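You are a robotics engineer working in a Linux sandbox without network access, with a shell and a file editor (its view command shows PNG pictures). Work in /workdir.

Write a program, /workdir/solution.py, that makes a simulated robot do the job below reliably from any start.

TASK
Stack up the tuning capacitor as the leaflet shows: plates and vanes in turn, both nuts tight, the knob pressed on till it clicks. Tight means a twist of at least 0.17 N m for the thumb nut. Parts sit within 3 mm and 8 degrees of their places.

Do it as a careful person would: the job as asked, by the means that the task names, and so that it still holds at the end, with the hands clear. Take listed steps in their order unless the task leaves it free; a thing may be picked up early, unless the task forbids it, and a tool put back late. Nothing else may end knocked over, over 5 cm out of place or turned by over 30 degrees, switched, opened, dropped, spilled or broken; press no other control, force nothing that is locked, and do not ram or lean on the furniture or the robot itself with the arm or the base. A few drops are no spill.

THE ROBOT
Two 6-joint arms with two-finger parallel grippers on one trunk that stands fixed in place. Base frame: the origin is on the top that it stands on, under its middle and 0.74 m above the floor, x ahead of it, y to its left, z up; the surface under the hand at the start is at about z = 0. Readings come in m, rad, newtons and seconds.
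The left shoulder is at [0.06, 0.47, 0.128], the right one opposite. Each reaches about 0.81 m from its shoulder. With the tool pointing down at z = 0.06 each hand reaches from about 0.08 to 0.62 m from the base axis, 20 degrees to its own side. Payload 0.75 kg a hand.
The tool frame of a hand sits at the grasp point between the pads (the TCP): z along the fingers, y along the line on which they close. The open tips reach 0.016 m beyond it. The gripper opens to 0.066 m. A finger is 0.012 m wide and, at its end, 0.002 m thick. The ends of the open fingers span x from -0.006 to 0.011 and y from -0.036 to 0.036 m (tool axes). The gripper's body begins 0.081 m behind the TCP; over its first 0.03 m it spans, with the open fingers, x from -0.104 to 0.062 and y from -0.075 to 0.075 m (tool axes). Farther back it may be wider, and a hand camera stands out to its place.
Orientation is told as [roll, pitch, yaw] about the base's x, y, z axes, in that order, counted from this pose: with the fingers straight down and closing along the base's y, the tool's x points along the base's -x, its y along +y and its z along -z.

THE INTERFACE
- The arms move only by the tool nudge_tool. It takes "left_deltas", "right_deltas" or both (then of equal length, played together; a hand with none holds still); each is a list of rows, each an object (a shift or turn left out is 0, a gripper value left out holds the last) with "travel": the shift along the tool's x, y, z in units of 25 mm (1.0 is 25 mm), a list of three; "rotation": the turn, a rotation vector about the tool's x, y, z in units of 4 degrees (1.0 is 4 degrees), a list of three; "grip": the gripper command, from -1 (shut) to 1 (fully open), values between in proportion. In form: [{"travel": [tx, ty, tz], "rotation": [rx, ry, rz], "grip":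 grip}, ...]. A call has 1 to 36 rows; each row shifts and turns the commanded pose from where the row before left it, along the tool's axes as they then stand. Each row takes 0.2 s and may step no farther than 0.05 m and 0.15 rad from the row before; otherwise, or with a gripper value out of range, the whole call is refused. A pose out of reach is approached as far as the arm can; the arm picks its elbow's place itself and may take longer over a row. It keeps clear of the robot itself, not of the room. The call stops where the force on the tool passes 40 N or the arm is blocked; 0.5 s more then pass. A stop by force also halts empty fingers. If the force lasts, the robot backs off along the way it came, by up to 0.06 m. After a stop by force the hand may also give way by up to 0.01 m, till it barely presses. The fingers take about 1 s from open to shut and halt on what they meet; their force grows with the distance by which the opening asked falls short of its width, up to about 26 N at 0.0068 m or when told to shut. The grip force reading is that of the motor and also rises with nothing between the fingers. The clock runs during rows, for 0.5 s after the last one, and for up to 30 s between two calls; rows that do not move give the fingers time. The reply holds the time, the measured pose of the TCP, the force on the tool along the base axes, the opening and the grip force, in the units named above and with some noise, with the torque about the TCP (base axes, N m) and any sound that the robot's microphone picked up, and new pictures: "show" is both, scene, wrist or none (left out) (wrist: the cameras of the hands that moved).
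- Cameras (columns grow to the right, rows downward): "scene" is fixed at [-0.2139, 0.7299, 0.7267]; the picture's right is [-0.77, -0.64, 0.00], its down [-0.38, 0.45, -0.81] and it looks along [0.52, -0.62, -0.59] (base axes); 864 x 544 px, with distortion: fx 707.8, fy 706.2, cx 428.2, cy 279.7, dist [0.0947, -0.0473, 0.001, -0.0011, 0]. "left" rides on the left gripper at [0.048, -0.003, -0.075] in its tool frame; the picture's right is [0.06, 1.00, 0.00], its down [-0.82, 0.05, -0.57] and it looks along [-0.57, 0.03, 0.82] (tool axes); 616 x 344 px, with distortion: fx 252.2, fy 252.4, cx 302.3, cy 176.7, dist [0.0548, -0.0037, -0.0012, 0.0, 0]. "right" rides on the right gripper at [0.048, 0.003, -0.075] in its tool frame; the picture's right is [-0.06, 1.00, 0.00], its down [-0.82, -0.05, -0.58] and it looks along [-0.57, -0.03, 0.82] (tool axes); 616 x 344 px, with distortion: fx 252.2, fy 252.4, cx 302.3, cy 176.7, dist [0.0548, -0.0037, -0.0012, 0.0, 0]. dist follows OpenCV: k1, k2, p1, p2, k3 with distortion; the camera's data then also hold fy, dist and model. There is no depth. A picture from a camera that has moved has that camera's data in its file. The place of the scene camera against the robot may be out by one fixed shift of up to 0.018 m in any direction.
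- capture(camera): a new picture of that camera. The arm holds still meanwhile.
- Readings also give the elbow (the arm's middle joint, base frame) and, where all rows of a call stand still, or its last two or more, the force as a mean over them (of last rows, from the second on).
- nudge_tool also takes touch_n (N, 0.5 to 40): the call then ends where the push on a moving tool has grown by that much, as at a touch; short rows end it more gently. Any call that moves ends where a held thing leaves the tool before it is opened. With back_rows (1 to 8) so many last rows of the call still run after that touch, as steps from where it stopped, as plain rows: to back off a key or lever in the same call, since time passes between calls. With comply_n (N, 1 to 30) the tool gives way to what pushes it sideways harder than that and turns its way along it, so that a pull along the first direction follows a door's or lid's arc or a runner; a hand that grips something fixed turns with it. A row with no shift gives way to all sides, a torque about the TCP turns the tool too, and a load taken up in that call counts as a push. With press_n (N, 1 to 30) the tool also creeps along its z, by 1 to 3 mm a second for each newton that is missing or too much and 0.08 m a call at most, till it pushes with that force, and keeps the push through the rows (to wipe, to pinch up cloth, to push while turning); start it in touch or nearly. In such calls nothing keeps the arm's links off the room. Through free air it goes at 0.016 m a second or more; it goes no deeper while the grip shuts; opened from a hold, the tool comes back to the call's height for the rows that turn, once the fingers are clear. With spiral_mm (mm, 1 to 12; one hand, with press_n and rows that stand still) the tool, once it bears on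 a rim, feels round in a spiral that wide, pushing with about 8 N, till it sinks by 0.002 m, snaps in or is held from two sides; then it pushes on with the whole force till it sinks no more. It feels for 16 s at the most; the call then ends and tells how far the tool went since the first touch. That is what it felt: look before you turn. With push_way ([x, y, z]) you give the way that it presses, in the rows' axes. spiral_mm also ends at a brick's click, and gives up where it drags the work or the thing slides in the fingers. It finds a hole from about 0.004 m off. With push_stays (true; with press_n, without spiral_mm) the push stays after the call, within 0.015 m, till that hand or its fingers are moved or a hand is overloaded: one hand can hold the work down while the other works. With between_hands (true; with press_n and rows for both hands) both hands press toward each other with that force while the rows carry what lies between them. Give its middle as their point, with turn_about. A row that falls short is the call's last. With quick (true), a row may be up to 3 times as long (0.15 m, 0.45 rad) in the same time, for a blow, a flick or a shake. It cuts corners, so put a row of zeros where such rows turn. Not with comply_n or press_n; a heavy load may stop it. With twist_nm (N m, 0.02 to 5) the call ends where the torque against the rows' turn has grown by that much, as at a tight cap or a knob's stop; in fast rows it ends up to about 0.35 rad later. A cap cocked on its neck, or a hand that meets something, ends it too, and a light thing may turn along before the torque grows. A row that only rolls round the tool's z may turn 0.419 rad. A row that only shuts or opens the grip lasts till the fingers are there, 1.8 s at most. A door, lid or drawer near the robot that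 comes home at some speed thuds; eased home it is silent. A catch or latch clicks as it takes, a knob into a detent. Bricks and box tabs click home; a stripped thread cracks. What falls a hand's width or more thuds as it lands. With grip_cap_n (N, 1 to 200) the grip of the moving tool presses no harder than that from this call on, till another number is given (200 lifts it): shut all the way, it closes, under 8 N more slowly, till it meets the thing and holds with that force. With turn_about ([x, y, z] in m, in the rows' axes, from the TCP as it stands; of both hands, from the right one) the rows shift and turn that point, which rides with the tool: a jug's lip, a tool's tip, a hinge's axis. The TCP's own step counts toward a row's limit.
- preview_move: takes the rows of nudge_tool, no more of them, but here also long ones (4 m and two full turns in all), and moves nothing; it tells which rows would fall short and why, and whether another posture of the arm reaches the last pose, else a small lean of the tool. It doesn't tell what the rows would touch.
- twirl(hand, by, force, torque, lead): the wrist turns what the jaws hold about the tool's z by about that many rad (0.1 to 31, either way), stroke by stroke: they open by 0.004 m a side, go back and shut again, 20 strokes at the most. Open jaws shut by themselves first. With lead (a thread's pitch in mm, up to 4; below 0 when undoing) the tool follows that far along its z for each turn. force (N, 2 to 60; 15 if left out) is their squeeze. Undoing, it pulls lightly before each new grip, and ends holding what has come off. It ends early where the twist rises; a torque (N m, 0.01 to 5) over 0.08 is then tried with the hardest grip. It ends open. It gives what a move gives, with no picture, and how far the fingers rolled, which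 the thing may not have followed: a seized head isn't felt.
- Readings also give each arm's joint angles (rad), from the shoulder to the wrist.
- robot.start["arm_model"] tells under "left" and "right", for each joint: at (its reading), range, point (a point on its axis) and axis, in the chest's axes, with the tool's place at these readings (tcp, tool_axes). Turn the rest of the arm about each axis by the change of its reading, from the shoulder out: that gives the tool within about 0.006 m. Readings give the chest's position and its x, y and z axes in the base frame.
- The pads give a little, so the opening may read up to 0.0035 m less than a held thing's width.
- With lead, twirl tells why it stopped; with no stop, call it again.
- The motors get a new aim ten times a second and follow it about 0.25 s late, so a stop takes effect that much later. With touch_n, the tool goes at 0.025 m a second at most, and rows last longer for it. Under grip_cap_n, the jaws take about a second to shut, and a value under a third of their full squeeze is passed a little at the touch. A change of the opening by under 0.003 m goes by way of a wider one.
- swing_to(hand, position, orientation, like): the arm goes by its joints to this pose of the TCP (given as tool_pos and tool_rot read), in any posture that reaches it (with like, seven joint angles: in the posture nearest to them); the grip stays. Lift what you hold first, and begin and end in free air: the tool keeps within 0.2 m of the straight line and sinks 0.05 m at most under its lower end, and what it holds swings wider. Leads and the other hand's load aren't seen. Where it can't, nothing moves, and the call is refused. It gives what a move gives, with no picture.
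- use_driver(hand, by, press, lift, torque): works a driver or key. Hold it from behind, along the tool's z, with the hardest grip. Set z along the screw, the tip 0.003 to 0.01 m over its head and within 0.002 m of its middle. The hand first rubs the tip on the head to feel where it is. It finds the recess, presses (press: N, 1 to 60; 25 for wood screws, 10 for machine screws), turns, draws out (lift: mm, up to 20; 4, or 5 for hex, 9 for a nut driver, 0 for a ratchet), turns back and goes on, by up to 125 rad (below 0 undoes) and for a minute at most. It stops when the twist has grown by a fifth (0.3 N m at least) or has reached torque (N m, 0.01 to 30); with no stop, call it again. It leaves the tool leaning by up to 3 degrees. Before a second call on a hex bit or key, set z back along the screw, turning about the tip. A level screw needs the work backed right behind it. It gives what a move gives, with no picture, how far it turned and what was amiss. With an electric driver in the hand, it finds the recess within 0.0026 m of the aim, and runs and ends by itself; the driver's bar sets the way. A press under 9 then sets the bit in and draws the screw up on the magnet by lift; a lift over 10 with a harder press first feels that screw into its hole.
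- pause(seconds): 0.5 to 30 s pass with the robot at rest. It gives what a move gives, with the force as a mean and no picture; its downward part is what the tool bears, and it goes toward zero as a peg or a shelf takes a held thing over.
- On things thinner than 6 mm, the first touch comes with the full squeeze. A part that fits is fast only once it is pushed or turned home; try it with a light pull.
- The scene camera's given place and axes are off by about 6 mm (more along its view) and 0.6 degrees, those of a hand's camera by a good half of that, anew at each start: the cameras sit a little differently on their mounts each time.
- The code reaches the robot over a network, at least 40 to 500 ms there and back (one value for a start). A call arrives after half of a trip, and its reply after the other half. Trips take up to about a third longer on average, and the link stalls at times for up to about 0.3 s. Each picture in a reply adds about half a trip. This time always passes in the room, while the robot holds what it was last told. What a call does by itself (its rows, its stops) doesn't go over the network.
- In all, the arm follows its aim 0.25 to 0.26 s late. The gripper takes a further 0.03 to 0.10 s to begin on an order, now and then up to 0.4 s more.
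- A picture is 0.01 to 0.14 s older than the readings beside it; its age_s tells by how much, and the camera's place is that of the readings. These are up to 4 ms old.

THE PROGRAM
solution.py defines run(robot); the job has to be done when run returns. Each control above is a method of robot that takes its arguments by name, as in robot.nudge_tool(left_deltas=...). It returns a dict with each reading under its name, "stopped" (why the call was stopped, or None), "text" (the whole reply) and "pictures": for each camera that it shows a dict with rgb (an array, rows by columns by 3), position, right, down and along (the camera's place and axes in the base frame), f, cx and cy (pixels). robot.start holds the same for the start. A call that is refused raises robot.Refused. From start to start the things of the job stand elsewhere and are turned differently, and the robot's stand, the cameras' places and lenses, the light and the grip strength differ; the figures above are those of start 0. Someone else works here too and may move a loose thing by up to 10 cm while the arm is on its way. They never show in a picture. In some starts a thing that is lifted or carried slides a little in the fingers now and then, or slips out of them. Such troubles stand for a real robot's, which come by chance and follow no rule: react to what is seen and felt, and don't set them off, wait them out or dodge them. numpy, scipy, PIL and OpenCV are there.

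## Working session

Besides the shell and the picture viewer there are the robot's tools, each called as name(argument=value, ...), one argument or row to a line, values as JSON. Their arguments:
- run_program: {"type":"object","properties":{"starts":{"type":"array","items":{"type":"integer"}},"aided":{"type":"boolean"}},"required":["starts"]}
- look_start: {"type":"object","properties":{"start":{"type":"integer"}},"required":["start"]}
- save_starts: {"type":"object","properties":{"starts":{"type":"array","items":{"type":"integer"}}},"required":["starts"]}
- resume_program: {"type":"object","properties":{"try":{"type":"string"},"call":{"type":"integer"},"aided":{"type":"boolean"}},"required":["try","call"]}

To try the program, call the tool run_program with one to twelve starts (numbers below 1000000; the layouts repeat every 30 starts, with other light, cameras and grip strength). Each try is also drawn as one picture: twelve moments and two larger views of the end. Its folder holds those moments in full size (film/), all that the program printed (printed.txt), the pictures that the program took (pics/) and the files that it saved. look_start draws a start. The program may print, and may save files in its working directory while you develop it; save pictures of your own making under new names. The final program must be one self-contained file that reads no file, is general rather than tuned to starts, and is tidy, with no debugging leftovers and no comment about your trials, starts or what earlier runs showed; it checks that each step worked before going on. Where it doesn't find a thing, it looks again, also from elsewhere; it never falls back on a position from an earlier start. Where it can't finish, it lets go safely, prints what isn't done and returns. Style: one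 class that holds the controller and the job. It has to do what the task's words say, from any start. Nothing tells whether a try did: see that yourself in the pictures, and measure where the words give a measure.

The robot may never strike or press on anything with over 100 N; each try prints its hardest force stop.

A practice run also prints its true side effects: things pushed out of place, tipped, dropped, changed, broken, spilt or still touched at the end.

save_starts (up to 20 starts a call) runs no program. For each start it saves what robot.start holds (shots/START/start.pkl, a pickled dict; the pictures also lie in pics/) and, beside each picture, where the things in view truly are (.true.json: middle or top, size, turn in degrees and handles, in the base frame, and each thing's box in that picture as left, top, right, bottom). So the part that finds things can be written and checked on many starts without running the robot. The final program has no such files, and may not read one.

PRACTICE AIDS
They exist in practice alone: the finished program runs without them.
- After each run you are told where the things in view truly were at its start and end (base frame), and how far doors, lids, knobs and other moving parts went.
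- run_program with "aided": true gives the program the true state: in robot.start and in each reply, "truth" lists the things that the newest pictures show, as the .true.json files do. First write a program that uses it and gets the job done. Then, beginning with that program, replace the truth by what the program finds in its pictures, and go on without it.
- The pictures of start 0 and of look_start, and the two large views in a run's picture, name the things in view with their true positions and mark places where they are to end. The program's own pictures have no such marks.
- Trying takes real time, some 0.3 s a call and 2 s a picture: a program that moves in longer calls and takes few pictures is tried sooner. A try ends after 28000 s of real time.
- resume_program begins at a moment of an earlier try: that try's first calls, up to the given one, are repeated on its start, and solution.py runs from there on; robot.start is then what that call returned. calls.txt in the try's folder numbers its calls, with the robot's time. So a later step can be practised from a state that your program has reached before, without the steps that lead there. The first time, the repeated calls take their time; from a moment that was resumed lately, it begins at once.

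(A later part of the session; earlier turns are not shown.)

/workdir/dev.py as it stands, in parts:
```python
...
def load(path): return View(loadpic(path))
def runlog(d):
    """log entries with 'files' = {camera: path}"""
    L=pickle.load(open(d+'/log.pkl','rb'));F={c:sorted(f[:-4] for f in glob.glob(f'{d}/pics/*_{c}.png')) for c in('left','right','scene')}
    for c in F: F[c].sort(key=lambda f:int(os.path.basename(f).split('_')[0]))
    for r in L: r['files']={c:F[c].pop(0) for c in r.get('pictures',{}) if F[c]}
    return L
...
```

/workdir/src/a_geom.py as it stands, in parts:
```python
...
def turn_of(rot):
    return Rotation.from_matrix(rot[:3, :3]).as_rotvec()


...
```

View /workdir/start0/pics/000_scene.png

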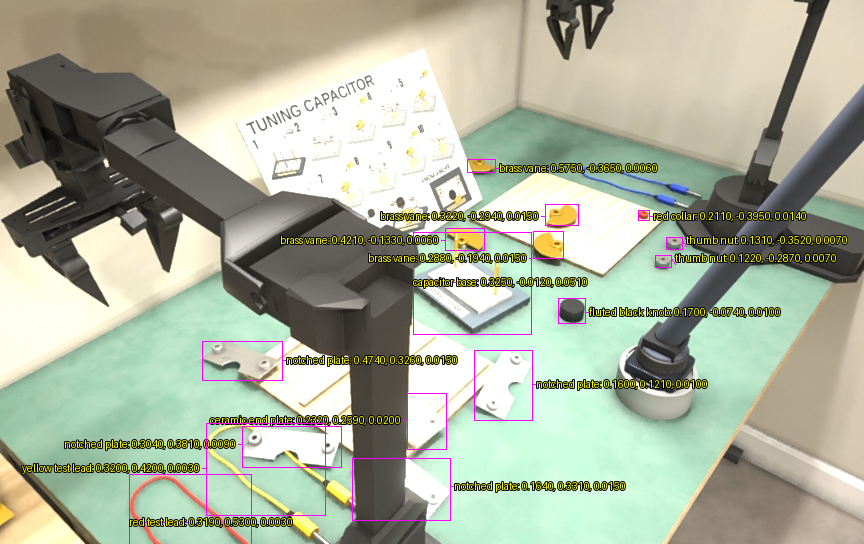

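```bash
cd /workdir && cat exp/e3.py exp/fit6.py exp/fit7.py mont.py; ls runs/006_start12/pics | head -20; cat shots/0/pics/000_scene.true.json | head -c 1500
```

```text
def run(robot):
    a=A(robot);rng=np.random.default_rng(1)
    home={'left':([0.3,0.42,0.25],DOWN),'right':([0.3,-0.42,0.25],DOWN)}
    for h in home: a.swing(h,*home[h])
    T=a.cap('scene')['truth'];b=[t for t in T if t['name']=='capacitor base'][0];B=np.array(b['centre']);by=np.radians(b['yaw'])
    a.log[-1]['tag']='scene'
    for h in home:
        a.tag='base';az=np.arctan2(*(B-SH[h])[[1,0]])
        gj(a,h,B-[.05*np.cos(az),.05*np.sin(az),-.14],Rz(az)@DOWN)
        for y in np.linspace(-2.6,2.6,12):
            p,R=view(B+[0,0,-.01],az+y,rng.uniform(-.45,.15),rng.uniform(.18,.22),rng.uniform(-18,-10))
            if p[2]>.135: gj(a,h,p,R,'wrist')
            else: gj(a,h,p+[0,0,.135-p[2]],R,'wrist')
        gj(a,h,B-[.05*np.cos(az),.05*np.sin(az),-.14],Rz(az)@DOWN)
        for t in T:
            if t['name'] not in('notched plate','brass vane','ceramic end plate','red collar','thumb nut','fluted black knob'): continue
            P=np.array(t['centre']);d=P-SH[h]
            if not .29<np.hypot(*d[:2])<.5 or P[0]>.42 or np.hypot(*(P-B)[:2])<.14 or np.hypot(*P[:2])<.17: continue
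            a.tag=t['name'];az=np.arctan2(d[1],d[0])
            gj(a,h,P+[0,0,.16],Rz(az)@DOWN)
            for y,pi,di in((0,0,.2),(0,0,.14),(1.2,-.4,.14),(-1.2,-.3,.14)):
                if gj(a,h,*view(P,az+y,pi,di,-14),'wrist'): a.log[-1]['target']=t
            gj(a,h,P+[0,0,.16],Rz(az)@DOWN)
        gj(a,h,*home[h])
        a.tag='fingers'
        for g in(0.5,0,-0.5,-1,1): a.path(h,[a.cmd[h]],'wrist',grip=g,hold=6,pr=False)
    h='left' if B[1]>0 else 'right';a.tag='lift'
    S=B+Rz(by)@[0,-.012,0];az=np.arctan2(*(B-SH[h])[[1,0]])
    y=min((by+np.pi/2,by-np.pi/2),key=lambda y:-np.cos(y-az));R=Rz(y)@DOWN
    gj(a,h,S+[0,0,.1],R);a.go(h,S+[0,0,.012],step=.01,show='wrist');a.go(h,S+[0,0,.012],hold=5);a.grip(h,-1);a.go(h,S+[0,0,.012],hold=5,show='wrist')
    for k in range(1,6): a.go(h,S+[0,0,.012+.012*k],step=.004,hold=5,show='wrist' if k==5 else 'none')
    print([t for t in a.last['truth'] if t['name']=='capacitor base'])
    a.go(h,S+[-.05,-.06*np.sign(B[1]),.072],Rz(.7)@R,step=.01,hold=5,show='both')
    print([t for t in a.last['truth'] if t['name']=='capacitor base'])
    a.go(h,S+[-.05,-.06*np.sign(B[1]),.012],step=.005,hold=5);a.grip(h,1);a.go(h,a.cmd[h][0]+[0,0,.1]);gj(a,h,*home[h])
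    a.save()
exec(open('exp/fit3.py').read().split("if __name__")[0])
from scipy.optimize import least_squares
import importlib.util
C={};exec(open('exp/core.py').read(),C)
par,Ts,meta=pickle.load(open('tmp/base4.pkl','rb'))
for T in Ts: T[:3,3]*=48/49
def grav(h,q):
    A=rot_z(q[0])@rot_y(q[1]);B=A@rot_y(q[2]);R=B@rot_z(q[3])@rot_y(q[4]);e=A@C['UP'];w=e+B[:,2]*.3;r=rot_z(q[0])[:,0]
    m=[(.8,e*.6),(.5,e+B[:,2]*.15),(1.,w+R[:,2]*.08)]
    t2=sum(a*p@r for a,p in m);t3=sum(a*(p-e)@r for a,p in m[1:]);c=R[:,2]*.08
    return np.array([0,t2,t3,np.cross(c,-UP)@B[:,2],np.cross(c,-UP)@R[:,1],0])*9.81
groups={}
for T,m in zip(Ts,meta): groups.setdefault((m[0],m[1]['hand']),[]).append((T,m))
for (d,h),G in groups.items():
    Q=[];Cm=[];Dq=[]
    for T,m in G:
        r=m[1];v=load(r['files'][h]);tool=pose(C['rpy2R'](r[h+'_tool_rot']),r[h+'_tool_pos']);Q.append(C['ik'](h,tool[:3,3],tool[:3,:3]));Cm.append(inv(tool)@v.T);Dq.append(np.sign(C['ik'](h,*r['cmd'][h])-Q[-1]))
    M=pose(Rotation.from_matrix([c[:3,:3] for c in Cm]).mean().as_matrix(),np.mean([c[:3,3] for c in Cm],0));W=G[0][1][2]
    def res(x,pr=True):
        o=[]
        for (T,m),q,dq in zip(G,Q,Dq):
            p,R=C['fk'](h,q+x[:6]+grav(h,q)*x[6:12]+dq*x[22:28]);E=inv(W@shift(0,0,x[19])@twist(np.r_[x[20:22],0,0,0,0]))@pose(R,p)@M@twist(x[12:18])@pose(T[:3,:3],T[:3,3]*(1+x[18]));o.append(twist_of(E@shift(0,0,.04))-[0,0,.04,0,0,0])
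        o=np.array(o)
        return np.r_[(o/([.0004]*3+[.003]*3)).ravel(),x/np.r_[[.03]*6,[.01]*6,[.003]*3,[.005]*3,.01,.001,.0005,.0005,[.003]*6]] if pr else o
    s=least_squares(res,np.zeros(28),x_scale=.01);x=s.x
    print(d,h,len(G),'raw',(res(x*0,False).mean(0)*[1e3,1e3,1e3,57,57,57]).round(1),'sd',(res(x*0,False).std(0)*[1e3,1e3,1e3,57,57,57]).round(2),'rms',(np.sqrt((res(x,False)**2).mean(0))*[1e3,1e3,1e3,57,57,57]).round(2))
    print('   off deg',(x[:6]/DEG).round(2),'sag',(x[6:12]/DEG).round(2),'mount',(x[12:15]*1e3).round(1),(x[15:18]/DEG).round(2),'scale',x[18].round(4),'z',(x[19]*1e3).round(1),'lash',(x[22:]/DEG).round(2),grav(h,Q[0]).round(1))
exec(open('dev.py').read())
C={};exec(open('exp/core.py').read(),C)
def fingers(p,w):
    S=Shape();A=(p['ax'],p['ay'],p['az']);B=(p['bx'],p['by'],p['bz']);Cc=(p['cx'],p['cy'],-35);D=(p['dx'],p['dy'],-25)
    for s in(-1,1):
        f=lambda q:(q[0],s*(q[1]+w*500),q[2])
        for a,b,n in((A,B,10),(B,Cc,30),(A,D,30)):
            P,T=line(f(a),f(b),n);S.edges=np.vstack([S.edges,np.c_[P,T,np.zeros((n,4))]])
    return S
par=dict(ax=6,ay=0,az=16,bx=-6,by=0,bz=16,cx=-15,cy=1,dx=12,dy=16)
D=[]
for s in range(30):
    r=pickle.load(open(f'shots/{s}/start.pkl','rb'))
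    for h in('left','right'): v=View(r['pictures'][h]);D.append([(v,r[h+'_grip_width'],inv(v.T)@pose(C['rpy2R'](r[h+'_tool_rot']),r[h+'_tool_pos']))])
for d in('runs/006_start12','runs/006_start22','runs/006_start20'):
    L=runlog(d)
    for h in('left','right'):
        G=[]
        for r in L:
            if r['tag']=='fingers' and r['hand']==h and r[h+'_grip_width']>.01: v=load(r['files'][h]);G.append((v,r[h+'_grip_width'],inv(v.T)@pose(C['rpy2R'](r[h+'_tool_rot']),r[h+'_tool_pos'])))
        D.append(G)
# start from hand-picked corners
v,w,T=D[60][4-1];print(w)
for n,uv in(('A',(206,112.5)),('B',(210.5,137)),('C',(112,344)),('D',(80,138))): r=v.ray(uv);Ti=inv(T);d=Ti[:3,:3]@r;print(n,[( (Ti[:3,3]+d*(z-Ti[2,3])/d[2])*1e3).round(1) for z in(.016,-.025,-.035)])
X=[np.zeros(6) for G in D];sig=np.array([.0025]*3+[.004]*3);free=list(par)
for i,G in enumerate(D):
    v,w,T=G[-1];S=fingers(par,w);g=v.search(S,[T@shift(0,0,z) for z in(-.004,0,.004)],16,1)[0];X[i][:3]=(inv(T)@g)[:3,3]*0+(inv(T)@np.r_[g[:3,3],1])[:3]
for reach in(12,10,8,6,5,4,3,3,2,2,2,1.5,1.5):
    H=np.eye(len(free))*.05;g=np.zeros(len(free));R=[];keep=[]
    for i,G in enumerate(D):
        Hp=np.diag(1/sig**2);gp=-Hp@X[i];B=0
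        for v,w,T0 in G:
            T=T0@twist(X[i]);S=fingers(par,w);seen,P,uv,n=v.seen_edges(S,T);off,st=v.find_edges(uv,n,np.ceil(reach),.6*reach)
            J=((np.array([v.project(apply(T@twist(d),P)) for d in np.eye(6)*1e-5])-uv)*n).sum(2).T/1e-5
            K=((np.array([v.project(apply(T,fingers({**par,k:par[k]+.01},w).edges[seen,:3]*MM)) for k in free])-uv)*n).sum(2).T/.01
            wt=np.minimum(st/15,1)/(1+(off/(.4*reach))**2)**2/(4 if len(G)==1 else .5)
            Hp=Hp+J.T@(wt[:,None]*J);gp=gp+J.T@(wt*off);B=B+K.T@(wt[:,None]*J);H+=K.T@(wt[:,None]*K);g+=K.T@(wt*off);R.append(off[st>0])
        A=np.linalg.inv(Hp);H-=B@A@B.T;g-=B@A@gp;keep.append((A,gp,B))
    x=np.linalg.solve(H,g)
    for k,d in zip(free,x): par[k]+=d
    for i,(A,gp,B) in enumerate(keep): X[i]+=A@(gp-B.T@x)
print({k:round(float(v),2) for k,v in par.items()},np.median(np.abs(np.concatenate(R))));X=np.array(X)*[1e3,1e3,1e3,57,57,57];print(X.mean(0),X.std(0));print(-X[60:].round(1))
im=[]
for i,j in((60,3),(60,1),(63,0),(10,0)):
    v,w,T=D[i][j];im.append(draw(v,[(fingers(par,w),T@twist(X[i]/[1e3,1e3,1e3,57,57,57]))],1.3,False))
mont(im,'tmp/m1.png',2,1)
import sys,cv2,numpy as np
def mont(files,out,cols=2,scale=1.0,labels=None):
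    ims=[cv2.imread(f) if isinstance(f,str) else f for f in files]
    ims=[cv2.resize(i,None,fx=scale,fy=scale,interpolation=cv2.INTER_AREA if scale<1 else cv2.INTER_CUBIC) for i in ims]
    h=max(i.shape[0] for i in ims);w=max(i.shape[1] for i in ims)
    rows=(len(ims)+cols-1)//cols
    M=np.zeros((rows*h,cols*w,3),np.uint8)
    for k,i in enumerate(ims):
        i=i.copy()
        lab=labels[k] if labels else (files[k][-28:] if isinstance(files[k],str) else str(k))
        cv2.putText(i,lab,(4,14),0,0.45,(0,0,255),1)
        M[k//cols*h:k//cols*h+i.shape[0],k%cols*w:k%cols*w+i.shape[1]]=i
    cv2.imwrite(out,M)
if __name__=='__main__':
    mont(sys.argv[4:],sys.argv[1],int(sys.argv[2]),float(sys.argv[3]))
000_left.json
000_left.png
000_right.json
000_right.png
000_scene.json
000_scene.png
003_scene.json
003_scene.png
008_left.json
008_left.png
009_left.json
009_left.png
011_left.json
011_left.png
012_left.json
012_left.png
014_left.json
014_left.png
015_left.json
015_left.png
{"time_s": 0.0, "things": [{"name": "capacitor base", "centre": [0.325, -0.012, 0.051], "size": [0.16, 0.124, 0.102], "yaw": 169.0, "tilt": 0, "foot_top_z": [0.0, 0.102], "box": [413, 232, 531, 334]}, {"name": "notched plate", "centre": [0.164, 0.331, 0.015], "size": [0.116, 0.045, 0.012], "yaw": -177.0, "tilt": 10, "foot_top_z": [-0.002, 0.032], "box": [352, 458, 450, 520]}, {"name": "notched plate", "centre": [0.304, 0.381, 0.009], "size": [0.116, 0.045, 0.012], "yaw": -151.0, "tilt": 5, "foot_top_z": [-0.001, 0.02], "box": [242, 426, 341, 467]}, {"name": "notched plate", "centre": [0.16, 0.121, 0.01], "size": [0.116, 0.045, 0.012], "yaw": -74.0, "tilt": 15, "foot_top_z": [-0.002, 0.021], "box": [474, 350, 532, 420]}, {"name": "notched plate", "centre": [0.474, 0.326, 0.015], "size": [0.116, 0.045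, 0.012], "yaw": -173.0, "tilt": 10, "foot_top_z": [-0.001, 0.031], "box": [202, 341, 282, 380]}, {"name": "ceramic end plate", "centre": [0.232, 0.259, 0.02], "size": [0.12, 0.054, 0.008], "yaw": 175.0, "tilt": 0, "foot_top_z": [0.016, 0.024], "box": [407, 393, 446, 449]}, {"name": "brass vane", "centre": [0.421, -0.133, 0.006], "size": [0.052, 0.08, 0.012], "yaw": -94.0, "tilt": 0, "foot_top_z": [0.0, 0.012], "box": [445, 228, 484, 250]}, {"name": "brass vane", "centre": [0.575, -0.365, 0.006], "size": [0.052, 0.08, 0.012], "yaw": 97.0, "tilt": 0, "foot_top_z": [0.0, 0.012], "box": [467, 159, 495, 172]}, {"name": "brass vane", "centre": [0.288, -0.194, 0.015], "size": [0.052, 0.0
```

```bash
cd /workdir && cat > tmp/c1.py <<'E'
exec(open('dev.py').read())
C={};exec(open('exp/core.py').read(),C)
for s in (0,1,2,7,15):
    r=pickle.load(open(f'shots/{s}/start.pkl','rb'))
    print(s,r['chest position'] if 'chest position' in r else [k for k in r], r['arm_model']['right']['joints'][1] if 'joints' in r['arm_model']['right'] else r['arm_model']['right'])
print(list(r)); print(r['arm_model']['right'])
L=runlog('runs/006_start12')
for r in L[1:40:3]:
    h=r['hand']
    if h not in('left','right'): continue
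    q=np.delete(r[h+'_joint angles'],2)*C['SG'][h];p,R=C['fk'](h,q)
    print(q,(R.T@(r[h+'_tool_pos']-p)*1e3).round(2),(turn_of(R.T@C['rpy2R'](r[h+'_tool_rot']))*1e3).round(1))
print({k:v for k,v in r.items() if k not in('truth','cmd')})
for s in range(30):
    T=json.load(open(f'shots/{s}/pics/000_scene.true.json'))['things']
    b=[t for t in T if t['name']=='capacitor base']
    if b: b=b[0];print(s,b['centre'][:2],b['yaw'],np.hypot(b['centre'][0]-.06,b['centre'][1]-.47).round(2),np.hypot(b['centre'][0]-.06,b['centre'][1]+.47).round(2),end=' | ')
E
python3 tmp/c1.py
```

```text
0 [0.0, 0.0, 0.1281] {'at': [0.21974, -0.03002, 0.0, 1.40028, -0.00087, 1.79123, 0.21782], 'range': [[-3.05433, 3.05433], [-1.81514, 1.22173], [0.0, 0.0], [0.03491, 3.10669], [-3.05433, 3.05433], [-1.8326, 2.19911], [-3.05433, 3.05433]], 'point': [[0.06, -0.47, -0.048], [0.06, -0.47, 0.0], [0.06, -0.47, 0.0], [0.1093, -0.459, 0.3017], [0.3006, -0.4163, 0.3415], [0.3962, -0.3949, 0.3615], [0.3942, -0.3954, 0.2567]], 'axis': [[0.0, 0.0, 1.0], [-0.218, 0.9759, 0.0], [0.0, 0.0, 0.0], [-0.218, 0.9759, 0.0], [0.9564, 0.2137, 0.1992], [-0.2179, 0.976, -0.0009], [-0.0192, -0.0052, -0.9998]], 'slides': [False, False, False, False, False, False, False], 'tcp': [0.3925, -0.3959, 0.1617], 'tool_axes': [[-0.9998, -0.0009, 0.0185], [-0.001, 1.0, -0.0052], [-0.0184, -0.0052, -0.9998]]}
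1 [0.0001, -0.0002, 0.1279] {'at': [0.64664, -0.11921, 0.0, 1.47166, 0.00122, 1.80834, 0.64228], 'range': [[-3.05433, 3.05433], [-1.81514, 1.22173], [0.0, 0.0], [0.03491, 3.10669], [-3.05433, 3.05433], [-1.8326, 2.19911], [-3.05433, 3.05433]], 'point': [[0.06, -0.47, -0.048], [0.06, -0.47, 0.0], [0.06, -0.47, 0.0], [0.0787, -0.4559, 0.305], [0.2346, -0.3382, 0.3483], [0.3125, -0.2794, 0.37], [0.3108, -0.2805, 0.2652]], 'axis': [[0.0, 0.0, 1.0], [-0.6026, 0.7981, 0.0], [0.0, 0.0, 0.0], [-0.6026, 0.7981, 0.0], [0.7791, 0.5883, 0.2166], [-0.6028, 0.7979, 0.0013], [-0.016, -0.0105, -0.9998]], 'slides': [False, False, False, False, False, False, False], 'tcp': [0.3093, -0.2815, 0.1702], 'tool_axes': [[-0.9999, -0.0038, 0.0153], [-0.004, 0.9999, -0.0105], [-0.0153, -0.0105, -0.9998]]}
2 [0.0, 0.0, 0.1281] {'at': [0.72606, 0.19495, 0.0, 1.35664, 0.0007, 1.61216, 0.72012], 'range': [[-3.05433, 3.05433], [-1.81514, 1.22173], [0.0, 0.0], [0.03491, 3.10669], [-3.05433, 3.05433], [-1.8326, 2.19911], [-3.05433, 3.05433]], 'point': [[0.06, -0.47, -0.048], [0.06, -0.47, 0.0], [0.06, -0.47, 0.0], [0.1471, -0.3926, 0.2828], [0.2967, -0.2599, 0.2867], [0.3714, -0.1935, 0.2886], [0.3696, -0.1949, 0.1839]], 'axis': [[0.0, 0.0, 1.0], [-0.664, 0.7478, 0.0], [0.0, 0.0, 0.0], [-0.664, 0.7478, 0.0], [0.7476, 0.6639, 0.0193], [-0.664, 0.7477, 0.0007], [-0.0169, -0.0141, -0.9998]], 'slides': [False, False, False, False, False, False, False], 'tcp': [0.3681, -0.1963, 0.0889], 'tool_axes': [[-0.9999, -0.0051, 0.0162], [-0.0053, 0.9999, -0.014], [-0.0161, -0.0141, -0.9998]]}
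7 [0.0, -0.0001, 0.1281] {'at': [0.51557, -0.2131, 0.0, 1.41633, 0.0007, 1.95442, 0.51592], 'range': [[-3.05433, 3.05433], [-1.81514, 1.22173], [0.0, 0.0], [0.03491, 3.10669], [-3.05433, 3.05433], [-1.8326, 2.19911], [-3.05433, 3.05433]], 'point': [[0.06, -0.47, -0.048], [0.06, -0.47, 0.0], [0.06, -0.47, 0.0], [0.0554, -0.4726, 0.3058], [0.2178, -0.3806, 0.3777], [0.299, -0.3345, 0.4136], [0.2975, -0.3353, 0.3089]], 'axis': [[0.0, 0.0, 1.0], [-0.4931, 0.87, 0.0], [0.0, 0.0, 0.0], [-0.4931, 0.87, 0.0], [0.8119, 0.4601, 0.3593], [-0.4933, 0.8699, 0.0007], [-0.0143, -0.0073, -0.9999]], 'slides': [False, False, False, False, False, False, False], 'tcp': [0.2962, -0.336, 0.2139], 'tool_axes': [[-0.9999, 0.0009, 0.0135], [0.0008, 1.0, -0.0073], [-0.0135, -0.0073, -0.9999]]}
15 [0.0001, 0.0001, 0.128] {'at': [0.65851, -0.06388, 0.0, 1.4556, 0.00087, 1.76889, 0.65415], 'range': [[-3.05433, 3.05433], [-1.81514, 1.22173], [0.0, 0.0], [0.03491, 3.10669], [-3.05433, 3.05433], [-1.8326, 2.19911], [-3.05433, 3.05433]], 'point': [[0.06, -0.47, -0.048], [0.06, -0.47, 0.0], [0.06, -0.47, 0.0], [0.0918, -0.4454, 0.3032], [0.2475, -0.3249, 0.3389], [0.3253, -0.2647, 0.3567], [0.3237, -0.2658, 0.2519]], 'axis': [[0.0, 0.0, 1.0], [-0.612, 0.7909, 0.0], [0.0, 0.0, 0.0], [-0.612, 0.7909, 0.0], [0.7782, 0.6022, 0.1781], [-0.6121, 0.7908, 0.0009], [-0.0155, -0.0109, -0.9998]], 'slides': [False, False, False, False, False, False, False], 'tcp': [0.3223, -0.2669, 0.157], 'tool_axes': [[-0.9999, -0.0038, 0.0148], [-0.0039, 0.9999, -0.0109], [-0.0147, -0.0109, -0.9998]]}
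['stopped', 'text', 't', 'left_tool_pos', 'left_tool_rot', 'left_force', 'left_wrist_torque', 'left_grip_width', 'left_grasp_force', 'left_joint angles', 'left_elbow', 'right_tool_pos', 'right_tool_rot', 'right_force', 'right_wrist_torque', 'right_grip_width', 'right_grasp_force', 'right_joint angles', 'right_elbow', 'chest position', 'chest axes', 'pictures', 'arm_model']
{'at': [0.65851, -0.06388, 0.0, 1.4556, 0.00087, 1.76889, 0.65415], 'range': [[-3.05433, 3.05433], [-1.81514, 1.22173], [0.0, 0.0], [0.03491, 3.10669], [-3.05433, 3.05433], [-1.8326, 2.19911], [-3.05433, 3.05433]], 'point': [[0.06, -0.47, -0.048], [0.06, -0.47, 0.0], [0.06, -0.47, 0.0], [0.0918, -0.4454, 0.3032], [0.2475, -0.3249, 0.3389], [0.3253, -0.2647, 0.3567], [0.3237, -0.2658, 0.2519]], 'axis': [[0.0, 0.0, 1.0], [-0.612, 0.7909, 0.0], [0.0, 0.0, 0.0], [-0.612, 0.7909, 0.0], [0.7782, 0.6022, 0.1781], [-0.6121, 0.7908, 0.0009], [-0.0155, -0.0109, -0.9998]], 'slides': [False, False, False, False, False, False, False], 'tcp': [0.3223, -0.2669, 0.157], 'tool_axes': [[-0.9999, -0.0038, 0.0148], [-0.0039, 0.9999, -0.0109], [-0.0147, -0.0109, -0.9998]]}
[-0.215 -0.36   1.876  0.002  1.637 -0.211] [0.11 0.28 0.04] [ 1.4  0.3 -0.9]
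[-1.035  0.225  1.433 -0.002  1.508 -0.002] [0.19 0.17 0.04] [ 0.1 -0.4  0.1]
[-1.072  0.407  1.325  0.106  1.384  2.086] [ 0.46 -0.38 -0.57] [ 0.  -0.2 -2.7]
[-0.869  0.188  1.63  -0.206  1.197  0.939] [-0.39 -0.25 -0.07] [ 1.1 -1.7 -0.1]
[-1.239  0.157  1.737  0.243  1.112 -0.997] [-0.3  -0.13 -0.04] [ 0.1 -2.7 -1.1]
[-1.152  0.56   1.101  0.11   1.59  -2.229] [-0.66  0.08  0.58] [-1.6 -1.2 -1.4]
[-1.098 -0.082  1.878 -0.     1.368 -0.   ] [-0.17 -0.27 -0.33] [-0.  -1.4 -0. ]
[-1.419  0.023  2.21   0.485  0.963 -1.799] [-0.36 -0.08 -0.12] [-1.3 -1.8 -0.8]
[-1.1   -0.086  1.897 -0.003  1.365  0.009] [-0.25  0.15 -0.2 ] [ 0.8 -1.4 -1.4]
[-0.66   0.246  1.78  -0.     1.127  0.003] [ 0.16  0.52 -0.06] [-0.   0.6 -1. ]
[-0.469  0.222  1.901 -0.339  1.03   1.557] [-0.24  0.39 -0.24] [-2.4 -1.6 -1.4]
[-0.649  0.169  1.559 -0.003  1.447  0.002] [-0.05 -0.47  0.11] [ 0.  -0.4 -1.6]
[-0.653  0.168  1.557 -0.     1.449  0.002] [-0.09 -0.27 -0.11] [-0.1 -0.4 -0. ]
{'stopped': None, 'text': "t: 135.2\nleft_tool_pos: [0.3767, 0.2274, 0.1682]\nleft_tool_rot: [0.0, 0.032, -0.655]\nleft_force: [1.8, -1.2, -0.9]\nleft_mean force: [1.16, -0.82, -0.43]\nleft_wrist_torque: [-0.02, 0.02, 0.0]\nleft_grip_width: 0.0656\nleft_grasp_force: 0.1\nleft_joint angles: [0.653, 0.168, 0.0, 1.557, 0.0, 1.449, -0.002]\nleft_elbow: [0.1467, 0.4043, 0.4132]\nright_tool_pos: [0.2992, -0.4201, 0.2463]\nright_tool_rot: [-0.004, 0.015, 0.003]\nright_force: [0.2, -0.1, -0.6]\nright_mean force: [0.13, 0.03, 0.05]\nright_wrist_torque: [-0.03, 0.0, 0.02]\nright_grip_width: 0.0659\nright_grasp_force: 0.0\nright_joint angles: [0.206, -0.367, 0.0, 1.883, 0.0, 1.642, 0.201]\nright_elbow: [0.0088, -0.4802, 0.4296]\nleft joints allow a turn about the tool's z of: [2.967, -2.967]\nchest position: [0.0, -0.0001, 0.1279]\nchest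 axes: [[1.0, 0.0, 0.0], [0.0, 1.0, 0.0], [0.0, 0.0, 1.0]]", 't': 135.2, 'left_tool_pos': [0.3767, 0.2274, 0.1682], 'left_tool_rot': [0.0, 0.032, -0.655], 'left_force': [1.8, -1.2, -0.9], 'left_mean force': [1.16, -0.82, -0.43], 'left_wrist_torque': [-0.02, 0.02, 0.0], 'left_grip_width': 0.0656, 'left_grasp_force': 0.1, 'left_joint angles': [0.653, 0.168, 0.0, 1.557, 0.0, 1.449, -0.002], 'left_elbow': [0.1467, 0.4043, 0.4132], 'right_tool_pos': [0.2992, -0.4201, 0.2463], 'right_tool_rot': [-0.004, 0.015, 0.003], 'right_force': [0.2, -0.1, -0.6], 'right_mean force': [0.13, 0.03, 0.05], 'right_wrist_torque': [-0.03, 0.0, 0.02], 'right_grip_width': 0.0659, 'right_grasp_force': 0.0, 'right_joint angles': [0.206, -0.367, 0.0, 1.883, 0.0, 1.642, 0.201], 'right_elbow': [0.0088, -0.4802, 0.4296], "left joints allow a turn about the tool's z of": [2.967, -2.967], 'chest position': [0.0, -0.0001, 0.1279], 'chest axes': [[1.0, 0.0, 0.0], [0.0, 1.0, 0.0], [0.0, 0.0, 1.0]], 'pictures': {'left': {'position': array([0.3391, 0.2532, 0.2448]), 'right': array([0.5593, 0.829 , 0.0034]), 'down': array([ 0.6924, -0.4693,  0.5481]), 'along': array([ 0.4559, -0.3042, -0.8364]), 'f': 252.2, 'cx': 302.3, 'cy': 176.7, 'fy': 252.4, 'dist': array([ 0.0548, -0.0037, -0.0012,  0.    ,  0.    ]), 'model': 'radial', 'age_s': 0.037}}, 'tag': 'fingers', 'hand': 'left', 'files': {'left': 'runs/006_start12/pics/055_left'}}
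0 [0.325, -0.012] 169.0 0.55 0.53 | 1 [0.311, 0.092] 89.0 0.45 0.62 | 2 [0.378, 0.002] -164.0 0.57 0.57 | 3 [0.288, 0.038] -7.0 0.49 0.56 | 4 [0.337, -0.013] -93.0 0.56 0.53 | 5 [0.367, 0.095] -93.0 0.48 0.64 | 6 [0.39, 0.029] -99.0 0.55 0.6 | 7 [0.344, -0.108] 3.0 0.64 0.46 | 8 [0.356, 0.027] 28.0 0.53 0.58 | 9 [0.182, -0.044] 89.0 0.53 0.44 | 10 [0.358, -0.115] 151.0 0.66 0.46 | 11 [0.349, -0.072] -97.0 0.61 0.49 | 12 [0.298, 0.062] -91.0 0.47 0.58 | 13 [0.35, 0.005] -90.0 0.55 0.56 | 14 [0.359, -0.009] -90.0 0.56 0.55 | 15 [0.35, 0.005] -90.0 0.55 0.56 | 16 [0.391, 0.051] 83.0 0.53 0.62 | 17 [0.297, -0.013] 92.0 0.54 0.51 | 18 [0.417, -0.019] -32.0 0.61 0.58 | 19 [0.305, -0.047] -92.0 0.57 0.49 | 20 [0.213, 0.059] 30.0 0.44 0.55 | 21 [0.373, 0.009] -117.0 0.56 0.57 | 22 [0.29, -0.031] -93.0 0.55 0.5 | 23 [0.333, 0.07] 178.0 0.48 0.61 | 24 [0.36, 0.082] 38.0 0.49 0.63 | 25 [0.28, -0.04] 169.0 0.56 0.48 | 26 [0.141, -0.083] 86.0 0.56 0.4 | 27 [0.222, -0.074] 1.0 0.57 0.43 | 28 [0.335, -0.047] -10.0 0.59 0.5 | 29 [0.149, 0.034] 73.0 0.44 0.51 | 
```

```bash
cd /workdir && python3 mont.py tmp/m1.png 4 0.5 $(for s in 1 2 5 7 8 9 11 13 14 15 19 28; do echo shots/$s/pics/000_scene.png; done)
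```

```text
(no output)
```

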